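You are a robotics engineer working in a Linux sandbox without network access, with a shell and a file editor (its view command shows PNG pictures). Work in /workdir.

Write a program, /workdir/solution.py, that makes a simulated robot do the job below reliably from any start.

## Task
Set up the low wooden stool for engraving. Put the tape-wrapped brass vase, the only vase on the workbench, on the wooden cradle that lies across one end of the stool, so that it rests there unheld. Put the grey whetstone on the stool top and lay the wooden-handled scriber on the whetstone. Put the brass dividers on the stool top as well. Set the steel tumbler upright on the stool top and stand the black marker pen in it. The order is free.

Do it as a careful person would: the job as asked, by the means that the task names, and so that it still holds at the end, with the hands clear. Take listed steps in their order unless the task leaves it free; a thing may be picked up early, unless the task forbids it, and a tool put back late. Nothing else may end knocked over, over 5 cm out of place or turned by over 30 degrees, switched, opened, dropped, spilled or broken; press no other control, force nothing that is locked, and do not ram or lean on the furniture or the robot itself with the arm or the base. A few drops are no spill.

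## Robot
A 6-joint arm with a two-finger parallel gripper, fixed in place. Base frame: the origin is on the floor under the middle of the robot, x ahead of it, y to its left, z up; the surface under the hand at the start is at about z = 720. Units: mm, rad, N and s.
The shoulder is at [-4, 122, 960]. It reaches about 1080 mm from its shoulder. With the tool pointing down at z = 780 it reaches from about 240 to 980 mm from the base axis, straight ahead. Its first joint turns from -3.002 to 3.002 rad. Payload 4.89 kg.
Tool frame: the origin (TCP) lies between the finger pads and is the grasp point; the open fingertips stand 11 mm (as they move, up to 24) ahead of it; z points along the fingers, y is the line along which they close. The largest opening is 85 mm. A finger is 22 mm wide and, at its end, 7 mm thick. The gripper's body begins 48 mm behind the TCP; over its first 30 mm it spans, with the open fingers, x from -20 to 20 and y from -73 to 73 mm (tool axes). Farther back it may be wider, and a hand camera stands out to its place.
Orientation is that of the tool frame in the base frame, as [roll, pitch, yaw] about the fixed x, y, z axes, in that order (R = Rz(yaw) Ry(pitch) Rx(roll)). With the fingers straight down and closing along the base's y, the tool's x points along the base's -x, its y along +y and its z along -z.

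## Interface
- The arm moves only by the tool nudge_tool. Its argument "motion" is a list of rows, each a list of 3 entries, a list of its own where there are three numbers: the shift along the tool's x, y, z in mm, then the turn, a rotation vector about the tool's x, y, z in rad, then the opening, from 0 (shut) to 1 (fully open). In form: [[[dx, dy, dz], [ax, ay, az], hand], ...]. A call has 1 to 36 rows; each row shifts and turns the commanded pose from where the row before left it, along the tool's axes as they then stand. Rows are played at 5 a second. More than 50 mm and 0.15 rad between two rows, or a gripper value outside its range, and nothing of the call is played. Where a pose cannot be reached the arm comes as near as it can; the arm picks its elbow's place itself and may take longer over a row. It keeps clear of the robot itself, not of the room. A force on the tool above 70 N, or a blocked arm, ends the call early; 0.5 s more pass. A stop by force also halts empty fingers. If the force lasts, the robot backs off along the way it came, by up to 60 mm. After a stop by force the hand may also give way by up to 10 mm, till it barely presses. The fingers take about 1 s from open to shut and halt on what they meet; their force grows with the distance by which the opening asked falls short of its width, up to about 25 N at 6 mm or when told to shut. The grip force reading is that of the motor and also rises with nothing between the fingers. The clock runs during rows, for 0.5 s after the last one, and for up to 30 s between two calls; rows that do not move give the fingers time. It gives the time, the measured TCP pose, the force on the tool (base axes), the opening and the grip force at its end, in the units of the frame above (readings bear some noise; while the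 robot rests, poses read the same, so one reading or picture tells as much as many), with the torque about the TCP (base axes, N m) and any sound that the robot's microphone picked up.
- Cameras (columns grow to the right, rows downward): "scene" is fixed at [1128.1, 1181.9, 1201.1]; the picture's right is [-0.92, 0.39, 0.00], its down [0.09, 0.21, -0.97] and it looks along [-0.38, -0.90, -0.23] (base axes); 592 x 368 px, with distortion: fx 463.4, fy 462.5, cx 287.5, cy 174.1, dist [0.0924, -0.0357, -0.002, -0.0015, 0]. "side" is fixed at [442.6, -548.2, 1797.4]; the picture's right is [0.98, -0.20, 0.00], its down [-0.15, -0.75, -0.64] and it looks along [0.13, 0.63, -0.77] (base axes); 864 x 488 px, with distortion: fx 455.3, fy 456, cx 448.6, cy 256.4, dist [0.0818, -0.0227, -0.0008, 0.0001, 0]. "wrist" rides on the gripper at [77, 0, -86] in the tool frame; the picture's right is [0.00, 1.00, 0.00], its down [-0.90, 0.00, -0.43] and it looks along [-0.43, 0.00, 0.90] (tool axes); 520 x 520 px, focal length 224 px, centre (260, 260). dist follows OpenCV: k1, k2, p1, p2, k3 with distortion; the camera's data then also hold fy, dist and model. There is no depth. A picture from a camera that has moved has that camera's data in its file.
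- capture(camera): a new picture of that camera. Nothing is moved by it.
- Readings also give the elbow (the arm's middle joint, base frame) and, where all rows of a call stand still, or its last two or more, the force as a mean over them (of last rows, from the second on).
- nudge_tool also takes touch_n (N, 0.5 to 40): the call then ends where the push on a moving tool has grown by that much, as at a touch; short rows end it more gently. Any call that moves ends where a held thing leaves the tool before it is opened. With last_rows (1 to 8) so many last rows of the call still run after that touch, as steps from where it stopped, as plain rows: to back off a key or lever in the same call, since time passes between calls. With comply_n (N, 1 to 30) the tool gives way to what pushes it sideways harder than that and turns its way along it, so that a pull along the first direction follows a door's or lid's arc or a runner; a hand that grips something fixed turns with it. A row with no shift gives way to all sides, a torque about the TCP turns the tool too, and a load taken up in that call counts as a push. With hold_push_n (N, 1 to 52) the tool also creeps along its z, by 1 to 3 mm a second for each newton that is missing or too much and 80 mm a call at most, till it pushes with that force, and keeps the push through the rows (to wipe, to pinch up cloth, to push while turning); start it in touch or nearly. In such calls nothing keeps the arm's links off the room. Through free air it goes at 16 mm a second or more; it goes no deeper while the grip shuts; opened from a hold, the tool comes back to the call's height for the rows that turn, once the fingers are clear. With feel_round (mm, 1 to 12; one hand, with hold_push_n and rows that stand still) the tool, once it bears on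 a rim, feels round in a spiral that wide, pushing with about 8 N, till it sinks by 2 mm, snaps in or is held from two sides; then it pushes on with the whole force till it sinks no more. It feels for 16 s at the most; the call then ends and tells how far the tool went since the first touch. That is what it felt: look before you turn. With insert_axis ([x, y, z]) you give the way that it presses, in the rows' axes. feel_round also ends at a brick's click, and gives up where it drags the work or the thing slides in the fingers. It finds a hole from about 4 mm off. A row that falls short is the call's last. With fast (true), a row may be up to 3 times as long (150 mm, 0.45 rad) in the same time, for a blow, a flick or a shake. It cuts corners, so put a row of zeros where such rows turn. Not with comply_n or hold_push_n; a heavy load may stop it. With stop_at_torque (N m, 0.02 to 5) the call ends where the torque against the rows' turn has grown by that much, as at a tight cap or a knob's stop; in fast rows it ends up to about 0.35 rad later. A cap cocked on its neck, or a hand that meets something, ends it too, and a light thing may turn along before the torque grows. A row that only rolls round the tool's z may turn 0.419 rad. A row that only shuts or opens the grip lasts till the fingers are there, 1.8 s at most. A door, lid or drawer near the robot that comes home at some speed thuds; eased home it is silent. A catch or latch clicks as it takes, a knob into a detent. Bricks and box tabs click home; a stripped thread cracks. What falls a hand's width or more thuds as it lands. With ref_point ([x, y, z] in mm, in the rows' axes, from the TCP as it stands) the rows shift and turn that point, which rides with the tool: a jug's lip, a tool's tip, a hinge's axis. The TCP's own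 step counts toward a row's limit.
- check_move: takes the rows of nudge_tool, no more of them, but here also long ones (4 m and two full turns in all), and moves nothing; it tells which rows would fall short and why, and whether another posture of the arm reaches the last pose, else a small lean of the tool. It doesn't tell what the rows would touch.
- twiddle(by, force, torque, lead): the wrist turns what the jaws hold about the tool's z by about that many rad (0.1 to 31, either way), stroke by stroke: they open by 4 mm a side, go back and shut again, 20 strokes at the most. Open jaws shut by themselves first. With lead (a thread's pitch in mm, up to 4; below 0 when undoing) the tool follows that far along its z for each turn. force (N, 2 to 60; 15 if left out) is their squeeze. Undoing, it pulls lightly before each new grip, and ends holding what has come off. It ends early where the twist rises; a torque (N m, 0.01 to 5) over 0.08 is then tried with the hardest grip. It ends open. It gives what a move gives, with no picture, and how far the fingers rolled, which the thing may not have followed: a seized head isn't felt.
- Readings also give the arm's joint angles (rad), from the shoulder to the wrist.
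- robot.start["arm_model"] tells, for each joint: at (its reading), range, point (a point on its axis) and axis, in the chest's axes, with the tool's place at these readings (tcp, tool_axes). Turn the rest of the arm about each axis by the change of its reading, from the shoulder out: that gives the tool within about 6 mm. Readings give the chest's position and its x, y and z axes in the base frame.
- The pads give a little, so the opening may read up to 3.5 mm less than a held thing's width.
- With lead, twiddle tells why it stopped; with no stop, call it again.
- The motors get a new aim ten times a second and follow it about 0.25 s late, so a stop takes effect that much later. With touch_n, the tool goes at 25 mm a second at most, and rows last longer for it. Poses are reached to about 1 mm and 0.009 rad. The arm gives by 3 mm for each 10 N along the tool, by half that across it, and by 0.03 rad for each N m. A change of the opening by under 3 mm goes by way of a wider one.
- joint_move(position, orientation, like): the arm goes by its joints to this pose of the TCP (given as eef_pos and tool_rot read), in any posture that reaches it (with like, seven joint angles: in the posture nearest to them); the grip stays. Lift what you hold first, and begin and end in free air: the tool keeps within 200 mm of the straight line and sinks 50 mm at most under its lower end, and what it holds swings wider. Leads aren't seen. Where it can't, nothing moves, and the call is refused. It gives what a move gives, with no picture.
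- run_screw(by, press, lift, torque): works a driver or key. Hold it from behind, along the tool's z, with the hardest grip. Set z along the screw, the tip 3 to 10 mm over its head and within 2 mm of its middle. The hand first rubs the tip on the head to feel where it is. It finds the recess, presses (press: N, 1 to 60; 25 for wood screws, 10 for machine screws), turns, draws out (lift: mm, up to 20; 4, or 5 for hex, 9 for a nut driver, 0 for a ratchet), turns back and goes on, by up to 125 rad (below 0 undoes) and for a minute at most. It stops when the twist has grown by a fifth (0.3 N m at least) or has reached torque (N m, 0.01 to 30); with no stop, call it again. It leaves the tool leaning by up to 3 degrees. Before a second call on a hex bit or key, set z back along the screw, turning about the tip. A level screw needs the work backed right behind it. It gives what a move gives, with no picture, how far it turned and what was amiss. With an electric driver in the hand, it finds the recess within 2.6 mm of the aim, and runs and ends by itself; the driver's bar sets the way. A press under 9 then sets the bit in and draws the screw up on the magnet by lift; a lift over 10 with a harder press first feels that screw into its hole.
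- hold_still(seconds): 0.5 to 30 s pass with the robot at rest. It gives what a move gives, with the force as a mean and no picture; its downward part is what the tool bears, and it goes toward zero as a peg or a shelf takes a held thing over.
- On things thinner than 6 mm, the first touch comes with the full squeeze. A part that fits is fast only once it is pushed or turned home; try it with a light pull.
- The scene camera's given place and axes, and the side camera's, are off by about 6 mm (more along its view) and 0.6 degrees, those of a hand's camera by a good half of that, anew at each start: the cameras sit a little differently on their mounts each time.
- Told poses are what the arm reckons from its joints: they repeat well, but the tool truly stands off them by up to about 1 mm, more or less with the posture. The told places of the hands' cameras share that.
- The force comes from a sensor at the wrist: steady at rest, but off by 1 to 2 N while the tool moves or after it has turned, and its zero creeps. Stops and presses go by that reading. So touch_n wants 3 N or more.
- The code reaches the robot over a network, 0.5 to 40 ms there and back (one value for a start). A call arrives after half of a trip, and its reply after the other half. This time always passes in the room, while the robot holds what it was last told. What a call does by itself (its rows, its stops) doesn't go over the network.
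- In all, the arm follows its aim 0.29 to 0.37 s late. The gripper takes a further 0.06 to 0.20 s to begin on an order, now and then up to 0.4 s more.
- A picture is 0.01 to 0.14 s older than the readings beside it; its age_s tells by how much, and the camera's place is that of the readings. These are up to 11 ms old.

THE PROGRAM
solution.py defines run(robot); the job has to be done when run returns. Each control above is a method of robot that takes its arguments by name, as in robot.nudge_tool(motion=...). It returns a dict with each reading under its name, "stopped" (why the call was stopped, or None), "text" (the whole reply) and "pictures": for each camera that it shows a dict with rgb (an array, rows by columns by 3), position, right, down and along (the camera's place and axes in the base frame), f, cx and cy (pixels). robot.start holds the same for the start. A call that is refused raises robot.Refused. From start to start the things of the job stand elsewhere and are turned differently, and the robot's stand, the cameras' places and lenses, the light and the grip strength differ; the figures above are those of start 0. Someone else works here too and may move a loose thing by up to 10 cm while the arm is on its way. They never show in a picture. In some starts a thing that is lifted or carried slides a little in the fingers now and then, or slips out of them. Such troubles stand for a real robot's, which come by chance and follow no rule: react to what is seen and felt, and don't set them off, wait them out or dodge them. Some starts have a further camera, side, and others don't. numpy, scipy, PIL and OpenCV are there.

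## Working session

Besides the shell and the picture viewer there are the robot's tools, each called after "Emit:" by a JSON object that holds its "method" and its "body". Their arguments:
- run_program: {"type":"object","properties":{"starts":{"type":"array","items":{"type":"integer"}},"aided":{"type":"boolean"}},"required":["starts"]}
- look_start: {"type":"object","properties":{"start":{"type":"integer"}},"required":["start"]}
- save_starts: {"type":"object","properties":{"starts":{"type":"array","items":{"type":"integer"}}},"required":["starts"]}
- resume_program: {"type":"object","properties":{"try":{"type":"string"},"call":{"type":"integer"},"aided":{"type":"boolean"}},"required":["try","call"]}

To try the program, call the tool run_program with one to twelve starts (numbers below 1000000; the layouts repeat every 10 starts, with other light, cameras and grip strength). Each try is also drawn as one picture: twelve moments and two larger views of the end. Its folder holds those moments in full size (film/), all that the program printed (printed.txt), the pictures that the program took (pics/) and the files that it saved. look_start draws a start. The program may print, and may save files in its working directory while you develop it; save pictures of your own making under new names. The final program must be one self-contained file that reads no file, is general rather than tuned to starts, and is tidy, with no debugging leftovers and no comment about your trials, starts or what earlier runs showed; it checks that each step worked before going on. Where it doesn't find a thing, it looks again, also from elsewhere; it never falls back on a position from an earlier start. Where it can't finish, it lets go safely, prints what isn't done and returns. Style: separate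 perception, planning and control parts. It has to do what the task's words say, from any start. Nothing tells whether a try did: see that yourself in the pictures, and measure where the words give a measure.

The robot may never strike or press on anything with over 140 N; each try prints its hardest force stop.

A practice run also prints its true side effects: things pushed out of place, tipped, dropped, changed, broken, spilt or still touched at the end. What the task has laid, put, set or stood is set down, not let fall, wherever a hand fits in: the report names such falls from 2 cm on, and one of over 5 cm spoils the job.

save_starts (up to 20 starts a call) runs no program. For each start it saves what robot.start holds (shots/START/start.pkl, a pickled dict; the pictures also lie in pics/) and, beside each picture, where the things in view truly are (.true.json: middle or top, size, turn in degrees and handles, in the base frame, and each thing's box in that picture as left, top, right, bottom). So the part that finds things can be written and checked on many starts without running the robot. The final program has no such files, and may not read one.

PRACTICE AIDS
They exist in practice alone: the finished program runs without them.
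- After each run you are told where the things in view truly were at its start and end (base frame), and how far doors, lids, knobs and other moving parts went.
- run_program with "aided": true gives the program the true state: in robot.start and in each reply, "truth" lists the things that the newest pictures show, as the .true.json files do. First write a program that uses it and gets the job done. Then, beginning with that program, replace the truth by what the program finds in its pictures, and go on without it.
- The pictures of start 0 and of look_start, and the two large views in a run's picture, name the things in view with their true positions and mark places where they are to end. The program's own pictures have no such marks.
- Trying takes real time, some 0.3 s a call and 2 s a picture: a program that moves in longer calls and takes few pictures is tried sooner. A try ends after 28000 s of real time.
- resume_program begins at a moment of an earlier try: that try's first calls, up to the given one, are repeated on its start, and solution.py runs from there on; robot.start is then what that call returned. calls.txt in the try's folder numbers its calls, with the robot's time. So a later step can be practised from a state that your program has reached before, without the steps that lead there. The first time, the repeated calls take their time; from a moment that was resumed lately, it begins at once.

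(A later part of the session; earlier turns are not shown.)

View /workdir/runs/019_start28/film.png

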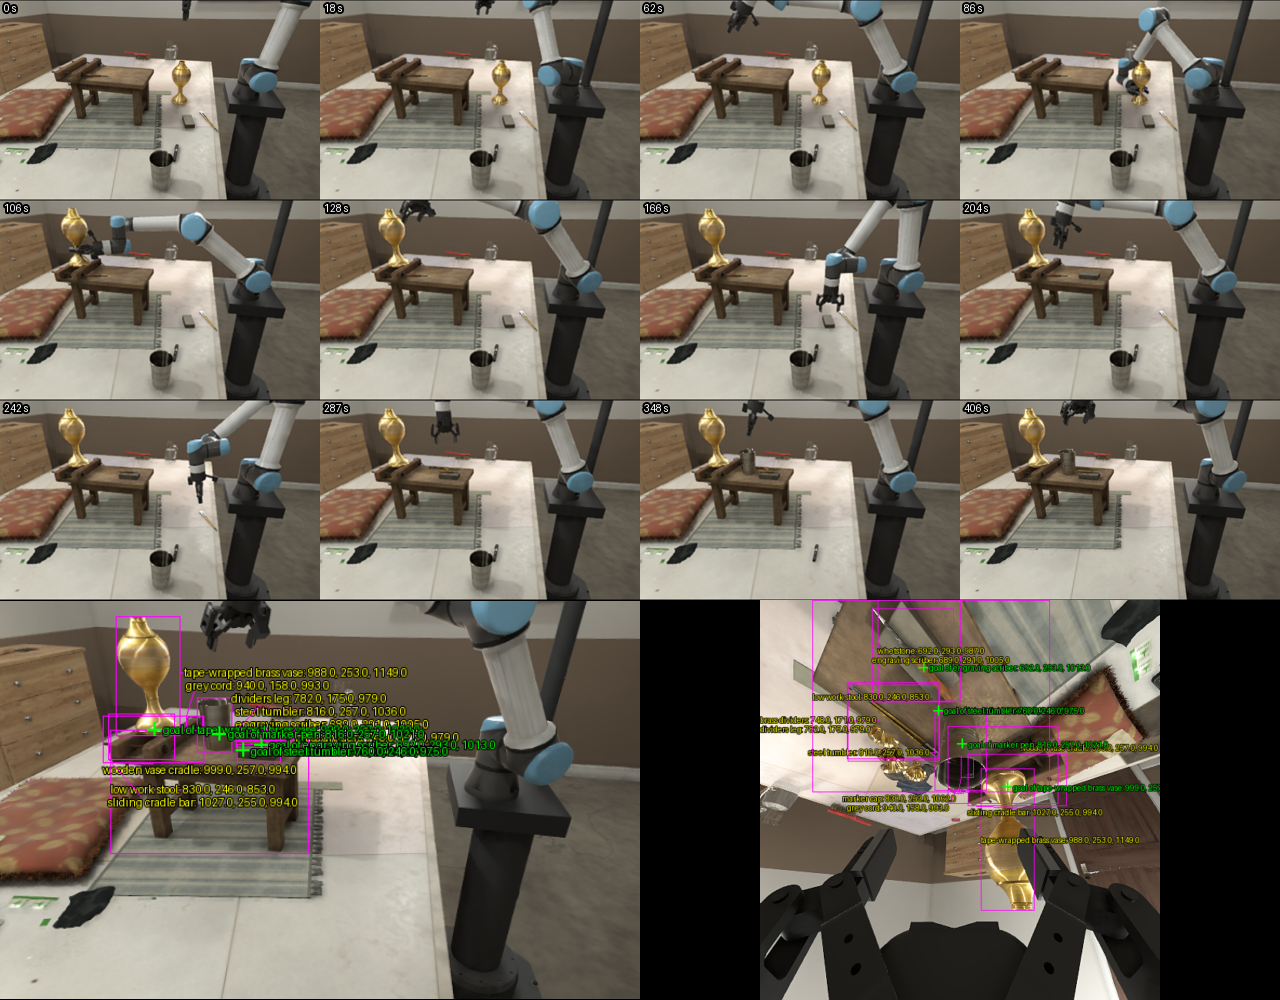

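```bash
cd /workdir && wc -l src/*.py && cat src/a_model.py
```

```text
  193 src/a_model.py
  190 src/b_find.py
  129 src/b_look.py
  133 src/b_view.py
  281 src/c_plan.py
  247 src/c_task.py
  138 src/d_control.py
  292 src/e_job.py
 1603 total
"""Set up the engraver's stool: vase on the cradle; whetstone, scriber, dividers, tumbler and pen on the top.

Parts: shapes and frames, perception, planning, control, and the job itself.
Units are mm, rad, N and s. Poses are 4 x 4 matrices in the robot's base frame.
"""
import contextlib
import itertools
from dataclasses import dataclass, field, replace

import cv2
import numpy as np
from scipy.optimize import least_squares
from scipy.spatial.transform import Rotation, Slerp

# ======================================================================================
# Frames and shapes
# ======================================================================================

UP = np.array([0.0, 0.0, 1.0])


def unit(v):
    return v / np.maximum(np.linalg.norm(v, axis=-1, keepdims=True), 1e-9)


def wrap(angle):
    return (angle + np.pi) % (2 * np.pi) - np.pi


def shift(x=0.0, y=0.0, z=0.0):
    pose = np.eye(4)
    pose[:3, 3] = x, y, z
    return pose


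def turn(axis, angle):
    """Rotation about 'x', 'y' or 'z'; an array of angles gives a stack of poses."""
    i, j = {"x": (1, 2), "y": (2, 0), "z": (0, 1)}[axis]
    pose = np.tile(np.eye(4), np.shape(angle) + (1, 1))
    pose[..., i, i] = pose[..., j, j] = np.cos(angle)
    pose[..., j, i] = np.sin(angle)
    pose[..., i, j] = -np.sin(angle)
    return pose


def twist(vector):
    """Pose from a shift and a rotation vector."""
    pose = shift(*vector[:3])
    pose[:3, :3] = Rotation.from_rotvec(vector[3:]).as_matrix()
    return pose


def inverse(pose):
    return np.linalg.inv(pose)


def apply(pose, points):
    """Points (n, 3) carried by one pose, or by each of a stack of poses."""
    return points @ np.swapaxes(pose[..., :3, :3], -1, -2) + pose[..., None, :3, 3]


def heading(pose):
    return np.arctan2(pose[..., 1, 0], pose[..., 0, 0])


def roll_pitch_yaw(pose):
    yaw = heading(pose)
    rest = turn("z", -yaw) @ pose
    return [float(np.arctan2(-rest[1, 2], rest[1, 1])), float(np.arctan2(-rest[2, 0], rest[0, 0])), float(yaw)]


def distance(a, b):
    return float(np.linalg.norm(a[:3, 3] - b[:3, 3]))


def angle_between(a, b):
    return float(np.arccos(np.clip(unit(a) @ unit(b), -1, 1)))


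def levelled(poses, up):
    """The poses, each turned about its origin by the least that makes its own vector `up` vertical."""
    now = poses[..., :3, :3] @ up
    axis = np.cross(now, UP)
    angle = np.arctan2(np.linalg.norm(axis, axis=-1), now[..., 2])
    result = poses.copy()
    result[..., :3, :3] = Rotation.from_rotvec(unit(axis) * angle[..., None]).as_matrix() @ poses[..., :3, :3]
    return result


class Box:
    def __init__(self, x, y, z):
        self.low, self.high = np.array([x, y, z], float).T

    def distance(self, points):
        excess = np.maximum(self.low - points, points - self.high)
        return np.linalg.norm(np.maximum(excess, 0), axis=-1) + np.minimum(excess.max(-1), 0)

    def corners(self):
        return np.array(list(itertools.product(*zip(self.low, self.high))))

    def hull(self):
        counts = np.ceil((self.high - self.low) / 30).astype(int) + 1
        return np.array(list(itertools.product(*map(np.linspace, self.low, self.high, counts))))


class Lathe:
    """A body of revolution about z, from (height, radius) pairs; a hollow one is only its wall."""

    def __init__(self, profile, hollow=False):
        self.height, self.radii = np.array(profile, float).T
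        self.hollow = hollow

    def radius(self, height):
        return np.interp(height, self.height, self.radii)

    def distance(self, points):
        r, h = np.hypot(points[..., 0], points[..., 1]), points[..., 2]
        outline = [(self.height[0], 0.0), *zip(self.height, self.radii)]
        if not self.hollow:
            outline.append((self.height[-1], 0.0))
        nearest = np.full(r.shape, np.inf)
        for (h0, r0), (h1, r1) in zip(outline, outline[1:]):
            t = np.clip(((h - h0) * (h1 - h0) + (r - r0) * (r1 - r0)) / ((h1 - h0) ** 2 + (r1 - r0) ** 2), 0, 1)
            nearest = np.minimum(nearest, np.hypot(h - h0 - t * (h1 - h0), r - r0 - t * (r1 - r0)))
        inside = (h > self.height[0]) & (h < self.height[-1]) & (r < self.radius(h)) & (not self.hollow)
        return np.where(inside, -nearest, nearest)

    def rings(self, heights, count):
        angle = np.arange(count) * 2 * np.pi / count
        r = self.radius(heights)[:, None]
        return np.stack(np.broadcast_arrays(r * np.cos(angle), r * np.sin(angle), heights[:, None]), -1)

    def hull(self):
        return self.rings(np.linspace(self.height[0], self.height[-1], 7), 10).reshape(-1, 3)


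BENCH_HEIGHT = 720.0
STOOL_HEIGHT = 255.0
STOOL_HALF = (225.0, 116.5)
RAIL_HEIGHT = 38.0

VASE = Lathe([(0, 55.5), (7, 53), (15, 48), (28, 30), (42, 22), (55, 16), (70, 13.5), (100, 13.5), (112, 20.5), (130, 36.5),
              (145, 48), (160, 55), (175, 60), (190, 59), (205, 56), (228, 45.5), (238, 34), (250, 25), (260, 17), (273, 18.5)])
TUMBLER = Lathe([(0, 31.5), (122, 41.2)])
TUMBLER_WALL = Lathe([(0, 29.5), (122, 39.2)], hollow=True)
TUMBLER_FLOOR = 7.0
PEN_HALF, PEN_RADIUS = 53.5, 7.5

# Stool: origin amid its top, x towards the cradle. Cradle: origin amid the gap, level with the rails' tops.
# Vase and tumbler: origin amid the foot. The rest: origin in the middle, x along it, to its point or cap.
SHAPES = {
    "stool": Box((-225, 225), (-116.5, 116.5), (-STOOL_HEIGHT, 0)),
    "cradle": Box((-62, 62), (-138, 138), (-RAIL_HEIGHT, 0)),
    "vase": VASE,
    "tumbler": TUMBLER,
    "whetstone": Box((-49, 49), (-26, 26), (-12.5, 12.5)),
    "scriber": Box((-64, 64), (-6.5, 6.5), (-6, 6)),
    "dividers": Box((-108, 108), (-13, 13), (-4, 4)),
    "pen": Box((-PEN_HALF, PEN_HALF), (-PEN_RADIUS, PEN_RADIUS), (-PEN_RADIUS, PEN_RADIUS)),
}
REST_HEIGHT = {"vase": 0.0, "tumbler": 0.0, "whetstone": 12.5, "scriber": 6.0, "dividers": 4.0, "pen": PEN_RADIUS}


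def middle(name, pose):
    return pose[:3, 3] + pose[:3, 2] * {"vase": 136.0, "tumbler": 61.0}.get(name, 0.0)


def displacement(name, first, second):
    """How far a thing's outline moves from one pose to the other, on average."""
    hull = SHAPES[name].hull()
    return float(np.linalg.norm(apply(first, hull) - apply(second, hull), axis=1).mean())


@dataclass
class World:
    """What is known of the bench: its height, the things' poses, and clutter as (shape, pose) pairs."""
    bench: float = BENCH_HEIGHT
    poses: dict = field(default_factory=dict)
    clutter: list = field(default_factory=list)


class Setback(Exception):
    """A step did not work out; it may be tried again."""


class NoWay(Setback):
    """No clear way was found, so nothing has moved."""


class Slip(Setback):
    """The held thing has left the fingers."""
```

```bash
cd /workdir && cat src/c_task.py
```

```text
@dataclass
class Grasp:
    """A way to take a thing. `tool` and `ready` (where the last approach begins) are in the thing's frame."""
    tool: np.ndarray
    ready: np.ndarray
    opening: float          # before the fingers shut
    width: float            # once they have shut
    release: float          # to let go
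    cost: float
    sideways: bool = False  # the hand comes from the side of the standing thing, and leaves that way
    grounded: bool = False  # the fingertips feel for the support first


SPINS = np.radians(np.arange(-180, 180, 10))


def from_the_side(height, dip, depth, camera_up=True):
    """The tool at a round thing's axis, pointing along x and down by dip degrees, with the axis that deep in the hand."""
    return shift(z=height) @ turn("y", np.radians(dip - 90)) @ turn("z", np.pi * camera_up) @ FINGERS_DOWN @ shift(z=depth)


def vase_grasps():
    """By the stem, level and deep in the hand so that the belly rests on the fingers; failing that, aslant."""
    kinds = [(from_the_side(72, 0, 23), 33, 0), (from_the_side(75, 20, 0, False), 28, 60),
             (from_the_side(71, 27, -5, False), 28, 70), (from_the_side(274, 35, -4, False), 33, 140)]
    for (hand, width, cost), spin in itertools.product(kinds, SPINS):
        yield Grasp(turn("z", spin) @ hand, turn("z", spin) @ shift(-95, 0, 20) @ hand, 66, width, 66, cost, sideways=True)


def tumbler_grasps():
    """Round the narrow lower part, so that it seats in the fingers; failing that, by the rim with one finger inside."""
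    for (height, dip, depth), spin in itertools.product(((42, 15, 2), (44, 22, -3)), SPINS):
        hand = from_the_side(height, dip, depth)
        yield Grasp(turn("z", spin) @ hand, turn("z", spin) @ shift(-85, 0, 25) @ hand, FULL_OPENING, 70, FULL_OPENING, dip - 15,
                    sideways=True)
    for spin, lean, flip in itertools.product(SPINS[::2], (0, 15, -15, 30, -30), (0, np.pi)):
        tool = (turn("z", spin) @ shift(0, 38.6, 96 + abs(lean) / 6) @ turn("x", -0.08) @ turn("y", np.radians(lean))
                @ turn("z", flip) @ FINGERS_DOWN @ shift(z=-12))
        yield Grasp(tool, shift(z=75) @ tool, 30, 7, 24, 80 + 0.3 * abs(lean))


def lying_grasps(name):
    """From above, across a thing that lies along its x. The pen is taken aslant, by its cap, to be stood up."""
    places, leans, opening, width = {"whetstone": ((0, -12, 12), (0, 15, -15, 28, -28), 82, 52),
                                     "scriber": ((-14, -24), (0, 15, -15, 28, -28), 38, 12),
                                     "dividers": ((-22, -8, -36), (0, 15, -15, 28, -28), 50, 18),
                                     "pen": ((36, 28), (45, 38, 52), 42, 17)}[name]
    grounded = name != "whetstone"
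    for place, lean, flip, squeezed in itertools.product(places, leans, (0, np.pi), (False, True)):
        tip = 1 - REST_HEIGHT[name] + 11 * abs(np.sin(np.radians(lean))) + (0 if grounded else 4)
        tool = (shift(place, 0, tip) @ turn("y", np.radians(lean)) @ turn("z", flip) @ FINGERS_DOWN
                @ shift(z=-fingertip_reach(width)))
        cost = 0.4 * abs(lean - leans[0]) + 0.6 * abs(place - places[0]) + 12 * squeezed
        yield Grasp(tool, shift(z=60) @ tool, width + 15 if squeezed else opening, width, width + 15, cost, grounded=grounded)


def grasps(name):
    return list(vase_grasps() if name == "vase" else tumbler_grasps() if name == "tumbler" else lying_grasps(name))


SUPPORT = {"vase": "cradle", "whetstone": "stool", "scriber": "whetstone", "dividers": "stool", "tumbler": "stool",
           "pen": "tumbler"}
LAYOUT = {"whetstone": (-135, 50), "dividers": (-80, -72), "tumbler": (-12, 14)}  # on the stool top, where it is free


def free_spots(world, name, count=5):
    """The best free places on the stool top, as (pose, cost)."""
    turns = (0,) if name == "tumbler" else (0, 0.35, -0.35, np.pi / 2)
    options = np.array(list(itertools.product(range(-120, 121, 15), range(-120, 121, 15), turns)))
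    local = turn("z", options[:, 2])
    local[:, :3, 3] = np.c_[options[:, :2] + LAYOUT[name], np.full(len(local), REST_HEIGHT[name])]
    hull = SHAPES[name].hull()
    from_edge = (STOOL_HALF - np.abs(apply(local, hull)[..., :2])).min((1, 2))
    poses = world.poses["stool"] @ local
    others = [(SHAPES[n], p) for n, p in world.poses.items() if n not in (name, "stool")]
    gap = gap_to(others, carried(poses, np.c_[hull, np.zeros(len(hull))]))
    cost = 0.15 * np.hypot(*options[:, :2].T) + 12 * np.abs(options[:, 2]) + 2 * np.maximum(0, 30 - gap)
    return [(poses[k], cost[k]) for k in np.argsort(cost) if from_edge[k] >= 20 and gap[k] >= 10][:count]


def goals(world, name):
    """Poses in which a thing may be set down, with their costs."""
    base = world.poses[SUPPORT[name]]
    if name == "vase":
        options = [(base @ turn("z", spin), 0) for spin in SPINS]
    elif name == "tumbler":
        options = [(pose @ turn("z", spin), cost) for pose, cost in free_spots(world, name, 3) for spin in SPINS[::2]]
    elif name == "pen":
        options = [(base @ turn("z", spin) @ shift(foot, 0, TUMBLER_FLOOR + 2) @ turn("y", -np.pi / 2 + np.radians(lean))
                    @ shift(PEN_HALF), 0.5 * lean) for spin in SPINS[::2] for foot, lean in ((-5, 9), (-12, 14), (-17, 19))]
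    else:
        on_top = base @ shift(z=REST_HEIGHT["whetstone"] + REST_HEIGHT[name])
        spots = [(on_top, 0)] if name == "scriber" else free_spots(world, name)
        options = [(pose @ turn("z", flip), cost) for pose, cost in spots for flip in (0, np.pi)]
    poses, costs = zip(*options)
    return np.array(poses), np.array(costs, float)


def rate(*checks):
    """Cost of each candidate from its (space, tool poses, clearance needed) checks; infinite where one fails."""
    joints = solve_joints(checks[0][1], checks[0][0].flipped)[0]
    joints[:, 4] = np.abs(joints[:, 4])
    slack = np.minimum(joints - JOINT_LOW, JOINT_HIGH - joints)
    cost = 40 * np.maximum(0, 0.35 - slack).sum(-1) + 1.5 * np.abs(joints[:, 5])
    for space, tools, needed in checks:
        alive = np.flatnonzero(np.isfinite(cost))
        spare = space.room(tools[alive]) - needed
        cost[alive] += np.where(spare < 0, np.inf, 0.7 * np.maximum(0, 15 - spare))
    return cost


HOVER = {"pen": 135.0, "vase": 60.0, "tumbler": 55.0}  # how far over its goal a thing arrives, if not by the usual height
USUAL_HOVER = 45.0
LIFT = 45.0


@dataclass
class Place:
    """A way to set a thing down: the tool at the goal, above it, and withdrawn afterwards."""
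    cost: float
    flipped: bool
    there: np.ndarray
    above: np.ndarray
    away: np.ndarray


def plan_places(world, joints, hold, grasp):
    """Ways to set the held thing down, coming from these joint angles, best first."""
    poses, preference = goals(world, hold.name)
    there = poses @ inverse(hold.pose)
    above = shift(z=HOVER.get(hold.name, USUAL_HOVER)) @ there
    away = there @ inverse(grasp.tool) @ grasp.ready if grasp.sideways else shift(z=80) @ there
    places = []
    for flipped in (False, True)[:1 + grasp.sideways]:
        cost = preference + travel(joints, solve_joints(there, flipped)[0]) + rate(
            (Space(world, flipped, grasp.release, hold, (SUPPORT[hold.name], "stool")), there, 3),
            (Space(world, flipped, grasp.width, hold), above, 8),
            (Space(world, flipped, grasp.release, touching=(hold.name,)), away, 8))
        places += [Place(cost[k], flipped, there[k], above[k], away[k]) for k in np.flatnonzero(np.isfinite(cost))]
    return sorted(places, key=lambda place: place.cost)


def rated_grasps(world, name, failed):
    """(Cost, grasp, flipped) for the grasps that have room, best first; those like the failed tool poses come late."""
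    pose = world.poses[name]
    options = [grasp for grasp in grasps(name) if abs((pose @ grasp.tool)[2, 1]) < 0.3]
    under = [n for n in ("stool", "cradle", "whetstone") if n != name and n in world.poses and lies_over(world, name, n)]
    rest = replace(world, poses={n: p for n, p in world.poses.items() if n != name})
    takes = []
    for flipped, opening in itertools.product((False, True)[:1 + (name in ("vase", "tumbler"))], {g.opening for g in options}):
        group = [grasp for grasp in options if grasp.opening == opening]
        tools, ready = pose @ np.array([(grasp.tool, grasp.ready) for grasp in group]).swapaxes(0, 1)
        cost = rate((Space(world, flipped, opening, touching=(name, *under)), tools, 2),
                    (Space(world, flipped, opening), ready, 6), (Space(rest, flipped, opening), shift(z=70) @ tools, 6))
        cost += 80 * np.abs(tools[:, 2, 1])
        for tool in failed:
            cost += 50 * ((tools[:, :3, 2] @ tool[:3, 2] > 0.9) & (np.linalg.norm(tools[:, :3, 3] - tool[:3, 3], axis=1) < 30))
        takes += [(cost[k] + group[k].cost, group[k], flipped) for k in np.flatnonzero(np.isfinite(cost))]
    return sorted(takes, key=lambda take: take[0])


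def plan_grasp(world, start, start_flipped, name, failed=()):
    """The best grasp, and the wrist posture for it, that can be got to and lets the thing be carried to a goal."""
    pose, takes = world.poses[name], rated_grasps(world, name, failed)
    for detours, batch in itertools.product((0, 100), range(0, min(len(takes), 48), 8)):
        plans = []
        for cost, grasp, flipped in takes[batch:batch + 8]:
            hold = hold_of(name, pose, pose @ grasp.tool)
            places = plan_places(world, solve_joints(pose @ grasp.tool, flipped)[0], hold, grasp)
            plans += [(cost + place.cost, grasp, flipped, hold, place) for place in places[:1]]
        for _, grasp, flipped, hold, place in sorted(plans, key=lambda plan: plan[0])[:2 if detours else 8]:
            laden, empty = Space(world, flipped, grasp.width, hold), Space(world, start_flipped, grasp.opening)
            if (journey(laden, shift(z=LIFT) @ pose @ grasp.tool, place.above, place.flipped, detours) is not None
                    and journey(empty, start, pose @ grasp.ready, flipped) is not None):
                return grasp, flipped
    raise NoWay(f"no way to take the {name}")


def lies_over(world, name, support):
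    """Whether a thing is on or just over the top of a box-shaped one."""
    local, top = apply(inverse(world.poses[support]), world.poses[name][None, :3, 3])[0], SHAPES[support].high
    return bool((np.abs(local[:2]) < top[:2]).all() and -4 < local[2] - top[2] < 70)


def in_place(world, name):
    """Whether a thing rests as the job asks, well inside the edges of its support."""
    support = SUPPORT[name]
    if name not in world.poses or support not in world.poses:
        return False
    local = inverse(world.poses[support]) @ world.poses[name]
    if name == "scriber":
        off, leeway = apply(local, np.array([[-15.0, 0, 0]]))[0, :2], (36, 17)
    elif name == "vase":
        off, leeway = local[:2, 3], (14, 60)
    else:
        off, leeway = apply(local, SHAPES[name].hull())[:, :2], STOOL_HALF
    resting = local[2, 2] > 0.95 and abs(local[2, 3] - SHAPES[support].high[2] - REST_HEIGHT[name]) < 9
    return bool(resting and (np.abs(off) < leeway).all())


def plan_survey(space, number):
    """Tool poses that show the reachable bench from well above: a near ring and, on the way back, a far one.

    Each further survey looks from other places.
    """
    rings = ((540, 1150, -10, (88, 62)), (420, 1150, 0, (35, 5, -25, -55)), (720, 1220, 10, (-35, -10, 15, 40, 65)))
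    aside, yaw = np.radians(((0, 0), (12, 25), (-12, -25))[number % 3])
    poses = []
    for radius, height, lean, azimuths in rings:
        for azimuth in np.radians(azimuths) + aside:
            pose = (shift(*SHOULDER[:2], height) @ turn("z", azimuth) @ shift(radius) @ turn("z", yaw)
                    @ turn("y", -np.radians(lean)) @ FINGERS_DOWN)
            options = np.array([pose, shift(z=90) @ pose])
            poses += list(options[replace(space, flipped=False).room(options) > 30][:1])
    return poses


CAMERA_ON_TOOL = shift(77, 0, -86) @ turn("y", -0.443) @ turn("z", np.pi / 2)


def plan_views(space, joints, target, reach, without, earlier):
    """(Tool pose, flipped) pairs that show a point from about that far off with nothing in between, best first.

    They look from other directions than the earlier camera places.
    """
    options = np.array(list(itertools.product(SPINS[::2], np.radians((0, 15, 30, 45)), (1.0, 1.25))))
    cameras = shift(*target) @ turn("z", options[:, 0]) @ turn("y", -options[:, 1]) @ FINGERS_DOWN @ turn("z", np.pi / 2)
    cameras[:, :3, 3] -= reach * options[:, 2:] * cameras[:, :3, 2]
    tools = cameras @ turn("x", -0.25) @ inverse(CAMERA_ON_TOOL)
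    sightlines = np.linspace(target + 25 * UP, cameras[:, :3, 3], 16, axis=1)
    hidden = gap_to(space.solids(without), np.concatenate([sightlines, np.full((len(tools), 16, 1), 12)], -1)) < 0
    preference = 14 * options[:, 1] + 30 * (options[:, 2] - 1) + 100 * hidden
    for place in earlier:
        preference += 60 * (cameras[:, :3, 2] @ unit(target - place) > np.cos(0.45))
    views = []
    for flipped in (False, True):
        cost = preference + rate((replace(space, flipped=flipped), tools, 20)) + travel(joints, solve_joints(tools, flipped)[0])
        views += [(cost[k] + 25 * flipped, tools[k], flipped) for k in np.flatnonzero(np.isfinite(cost))]
    return [view[1:] for view in sorted(views, key=lambda view: view[0])]


def plan_retreat(space, tool):
    """The pose a short way up or back that gives the hand the most room."""
    options = np.array([shift(z=rise) @ tool @ shift(z=-back) for rise, back in ((0, 0), (60, 0), (0, 60), (40, 40), (20, 80))])
    return options[np.minimum(space.room(options), 40).argmax()]
```

```bash
cd /workdir && cat src/e_job.py
```

```text
# ======================================================================================
# The job
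# ======================================================================================

class Lookout:
    """Takes the hand camera round and keeps the world up to date."""
    SEARCH_RADIUS = 1050.0
    VIEW_REACH = {"stool": 400.0, "cradle": 300.0, "vase": 330.0}
    USUAL_REACH = 240.0

    def __init__(self, arm, world):
        self.arm, self.world = arm, world
        self.calibration = Calibration()
        self.surveys = 0

    def views(self, shots):
        if not self.arm.hold:
            for picture, _ in shots:
                self.calibration.add(picture)
            self.calibration.solve()
        return [View(picture, self.calibration, in_sight) for picture, in_sight in shots]

    def survey(self):
        """Views of the whole bench."""
        shots = []
        for pose in plan_survey(self.arm.space(self.world), self.surveys):
            with contextlib.suppress(NoWay):
                self.arm.go(self.world, [(pose, False)])
                shots.append(self.arm.picture())
        self.surveys += 1
        if not shots:
            raise NoWay("no way to look over the bench")
        return self.views(shots)

    def look_at(self, place, reach, name, earlier):
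        """Two views of a place, from other directions than the earlier camera places, to which theirs are added."""
        shots = []
        for _ in range(2):
            self.arm.go(self.world, plan_views(self.arm.space(self.world), self.arm.joints, place, reach, (name,), earlier))
            shots.append(self.arm.picture())
            earlier.append(np.array(shots[-1][0]["position"]))
        return self.views(shots)

    def note(self, name, pose):
        self.world.poses[name] = aligned(name, pose, self.world.poses.get(name, pose)[:3, 0])

    def get_bearings(self):
        """Find the stool with its cradle, and whatever else shows from above."""
        poses = self.world.poses
        for _ in range(3):
            views = self.survey()
            for name in LOOKS:
                if name not in poses and (name == "stool" or "stool" in poses):
                    region = (poses["stool"][:3, 3], 230) if name == "cradle" else (SHOULDER, self.SEARCH_RADIUS)
                    sighting = Finder(self.world, name, views).find(*region)
                    if sighting.score > 0.8 * CONVINCING[name]:
                        self.note(name, sighting.pose)
            if "cradle" in poses:
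                poses["stool"] = aligned("stool", poses["stool"], (poses["cradle"] - poses["stool"])[:3, 3])
                self.world.clutter = other_brassware(self.world, views)
                return
        raise Setback("the stool with its cradle was not found")

    def examine(self, name, place, wide=False):
        """Look for a thing about a place, from two sides; True once two close views agree on it."""
        earlier = []
        for _ in range(3):
            reach = self.VIEW_REACH.get(name, self.USUAL_REACH) + 110 * wide
            views = self.look_at(place, reach, name, earlier)
            sighting = Finder(self.world, name, views).find(place, 0.7 * reach + 80 * wide)
            agreed = sighting.score > CONVINCING[name]
            if not agreed:  # it may have been moved between the two pictures
                sighting = Finder(self.world, name, views[1:]).find(place, 0.7 * reach)
                if sighting.score < CONVINCING[name]:
                    return False
            self.note(name, sighting.pose)
            place, before = middle(name, sighting.pose), place
            if agreed and not wide and np.linalg.norm(place - before) < 70:
                return True
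            wide = False
        return False

    def locate(self, name, wide=False):
        """Bring a thing's pose up to date; if it is not about its last place, search the bench for it."""
        if name in self.world.poses and self.examine(name, middle(name, self.world.poses[name]), wide):
            return
        views, ruled_out = self.survey(), []
        for _ in range(3):
            sighting = Finder(self.world, name, views).find(SHOULDER, self.SEARCH_RADIUS, ruled_out)
            if sighting.score < 0.6 * CONVINCING[name]:
                break
            ruled_out.append(middle(name, sighting.pose))
            with contextlib.suppress(NoWay):
                if self.examine(name, ruled_out[-1]):
                    return
        raise Setback(f"the {name} was not found")

    def recheck(self, names, views=None):
        """Compare these things with the views, or with a picture from here; returns those that moved and those not seen."""
        views, moved, unseen = views or self.views([self.arm.picture()]), [], []
        for name in names:
            believed, pose = self.world.poses[name], Finder(self.world, name, views).track()
            if pose is None:
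                unseen.append(name)
            elif displacement(name, believed, aligned(name, pose, believed[:3, 0])) > (13 if name == "vase" else 7):
                self.note(name, pose)
                moved.append(name)
        return moved, unseen


class Job:
    TRIES = 5

    def __init__(self, robot):
        self.world, self.arm = World(), Arm(robot)
        self.lookout = Lookout(self.arm, self.world)
        self.tries = dict.fromkeys(SUPPORT, 0)
        self.done = set()
        self.fallen = set()        # things that may have bounced or rolled from their believed place
        self.failed_grasps = []    # tool poses at which the hand met something or missed

    def run(self):
        self.lookout.get_bearings()
        while self.due():
            while self.due():
                self.attempt(self.due()[0])
            self.inspect()

    def due(self):
        """The things that are still to be placed and whose supports are ready."""
        return [name for name, support in SUPPORT.items() if name not in self.done and self.tries[name] < self.TRIES
                and (support in self.done or support not in SUPPORT)]

    def attempt(self, name):
        self.tries[name] += 1
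        try:
            if name == "vase":
                self.lookout.locate("cradle")
            if not self.check(name):
                self.move(name)
                if name != "pen" and not self.check(name):
                    raise Setback("it did not stay in its place")
        except Setback as setback:
            print(f"{name}: {setback}")
            self.back_off()

    def check(self, name):
        """Look at a thing and record whether it is in its place."""
        self.done.discard(name)
        self.lookout.locate(name, wide=name in self.fallen)
        self.fallen.discard(name)
        if name == "tumbler" and self.world.poses[name][2, 2] < 0.9:
            self.done.discard("pen")
        if name != "pen" and in_place(self.world, name):
            self.done.add(name)
        return name in self.done

    def inspect(self):
        """Look the stool over once more; what is no longer in its place becomes due again."""
        names = [name for name in SUPPORT if name in self.done and name != "pen"]
        try:
            views = self.lookout.look_at(apply(self.world.poses["stool"], np.array([[0.0, 0, 60]]))[0], 340, "stool", [])
            moved, unseen = self.lookout.recheck(names, views)
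            for name in names:
                if name in moved + unseen or not in_place(self.world, name):
                    self.check(name)
        except Setback as setback:
            print(f"last look: {setback}")
            self.back_off()

    def move(self, name):
        grasp = self.approach(name)
        origin = self.take(name, grasp)
        try:
            self.arm.slide(origin.above, 0.3)
            self.deliver(name, grasp)
        except Slip:
            self.note_fall(name)
            raise
        except Setback:
            if self.arm.hold:
                self.put_back(name, grasp, origin)
            raise

    def approach(self, name):
        """Bring the open hand before the thing, following it if it has been moved; returns the grasp."""
        missed = False
        for _ in range(4):
            grasp, flipped = plan_grasp(self.world, self.arm.aim, self.arm.flipped, name, self.failed_grasps)
            pose, self.arm.order = self.world.poses[name], grasp.opening
            self.arm.go(self.world, [(pose @ grasp.ready, flipped)])
            moved, unseen = self.lookout.recheck([name])
            if not moved and (missed or not unseen):
                return grasp
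            if unseen:
                self.lookout.locate(name)
                missed = displacement(name, pose, self.world.poses[name]) < 7
        raise Setback("it does not stay in one place")

    def take(self, name, grasp):
        """Go in and grip; returns the place from which the thing is taken."""
        arm, pose = self.arm, self.world.poses[name]
        goal, ready = pose @ grasp.tool, arm.aim
        if grasp.grounded:
            arm.slide(shift(z=18) @ goal)
            arm.feel(shift(z=-14) @ goal, 4, 2, expected=14)
            ahead = fingertip_reach(grasp.width) - fingertip_reach(grasp.opening)
            arm.slide(shift(z=1) @ arm.tool @ shift(z=-ahead))
        else:
            arm.feel(goal, 4, 5, expected=3)
        if distance(arm.tool, goal) > 14:
            trouble = "the hand met something on its way in"
        elif abs(arm.grip(0) - grasp.width) > 4 + 0.22 * grasp.width:
            trouble = "the fingers did not close on it properly"
        else:
            arm.hold = hold_of(name, pose, arm.tool)
            return Place(0, arm.flipped, arm.aim, shift(z=LIFT) @ arm.aim, ready)
        self.failed_grasps.append(goal)
        arm.grip(grasp.opening)
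        arm.slide(ready)
        raise Setback(trouble)

    def deliver(self, name, grasp):
        """Carry the held thing over its goal, see that all is there as believed, and set it down."""
        arm, world, support = self.arm, self.world, SUPPORT[name]
        for _ in range(4):
            places = plan_places(world, arm.joints, arm.hold, grasp)
            place = places[arm.go(world, [(place.above, place.flipped) for place in places])]
            near = [n for n in SUPPORT if name != "vase" and n not in (name, "vase", "pen") and n in world.poses
                    and lies_over(world, n, "stool")]
            moved, unseen = self.lookout.recheck(near) if near else ([], [])
            if support in unseen and not self.check(support):
                raise Setback(f"the {support} is no longer in its place")
            if moved or support in unseen:
                continue
            if self.lower(place):
                if name == "pen":  # it has been felt to reach the tumbler's floor
                    self.done.add(name)
                return self.release(name, grasp, place)
            arm.slide(place.above, 0.3)
        raise Setback("its support was not felt where it should be")

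    def lower(self, place):
        """Feel down from above a place; True if the held thing lands at about the planned height."""
        touched = self.arm.feel(shift(z=25) @ place.there, 4, 5) or self.arm.feel(shift(z=-12) @ place.there, 3, 2, expected=17)
        return touched and distance(self.arm.tool, place.there) < (28 if self.arm.hold.name == "vase" else 16)

    def release(self, name, grasp, place):
        self.world.poses[name] = place.there @ self.arm.hold.pose
        self.arm.let_go(grasp.release)
        self.arm.slide(place.away @ inverse(place.there) @ self.arm.aim)
        self.arm.order = FULL_OPENING

    def put_back(self, name, grasp, origin):
        """Set the held thing down where it came from or, with no way there, on whatever is beneath it."""
        arm = self.arm
        try:
            try:
                arm.go(self.world, [(origin.above, origin.flipped)])
                self.lower(origin)
                self.release(name, grasp, origin)
            except NoWay:
                arm.feel(shift(z=self.world.bench - arm.aim[2, 3]) @ arm.aim, 4, 15)
        except Setback as setback:
            print(f"{name}, on its way back: {setback}")
        if arm.hold or arm.order == 0:
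            self.note_fall(name)
            arm.let_go(grasp.release)

    def note_fall(self, name):
        """Believe the thing to be on the surface under the hand."""
        x, y, _ = self.arm.tool[:3, 3]
        self.world.poses[name] = shift(x, y, ground(self.world, name, np.array([[x, y, 0.0]]))[0] + REST_HEIGHT[name])
        self.fallen.add(name)

    def back_off(self):
        """After a setback: get the empty hand into the open."""
        with contextlib.suppress(Setback):
            self.arm.order = max(self.arm.order, 40)
            self.arm.feel(plan_retreat(self.arm.space(self.world), self.arm.aim), 10, 5)
        self.arm.order = FULL_OPENING


def run(robot):
    job = Job(robot)
    try:
        job.run()
    except Setback as setback:
        print(setback)
    undone = [f"the {name} is not {'in' if name == 'pen' else 'on'} the {support}" for name, support in SUPPORT.items()
              if name not in job.done]
    print("Not done: " + "; ".join(undone) if undone else "The stool is set up.")
```

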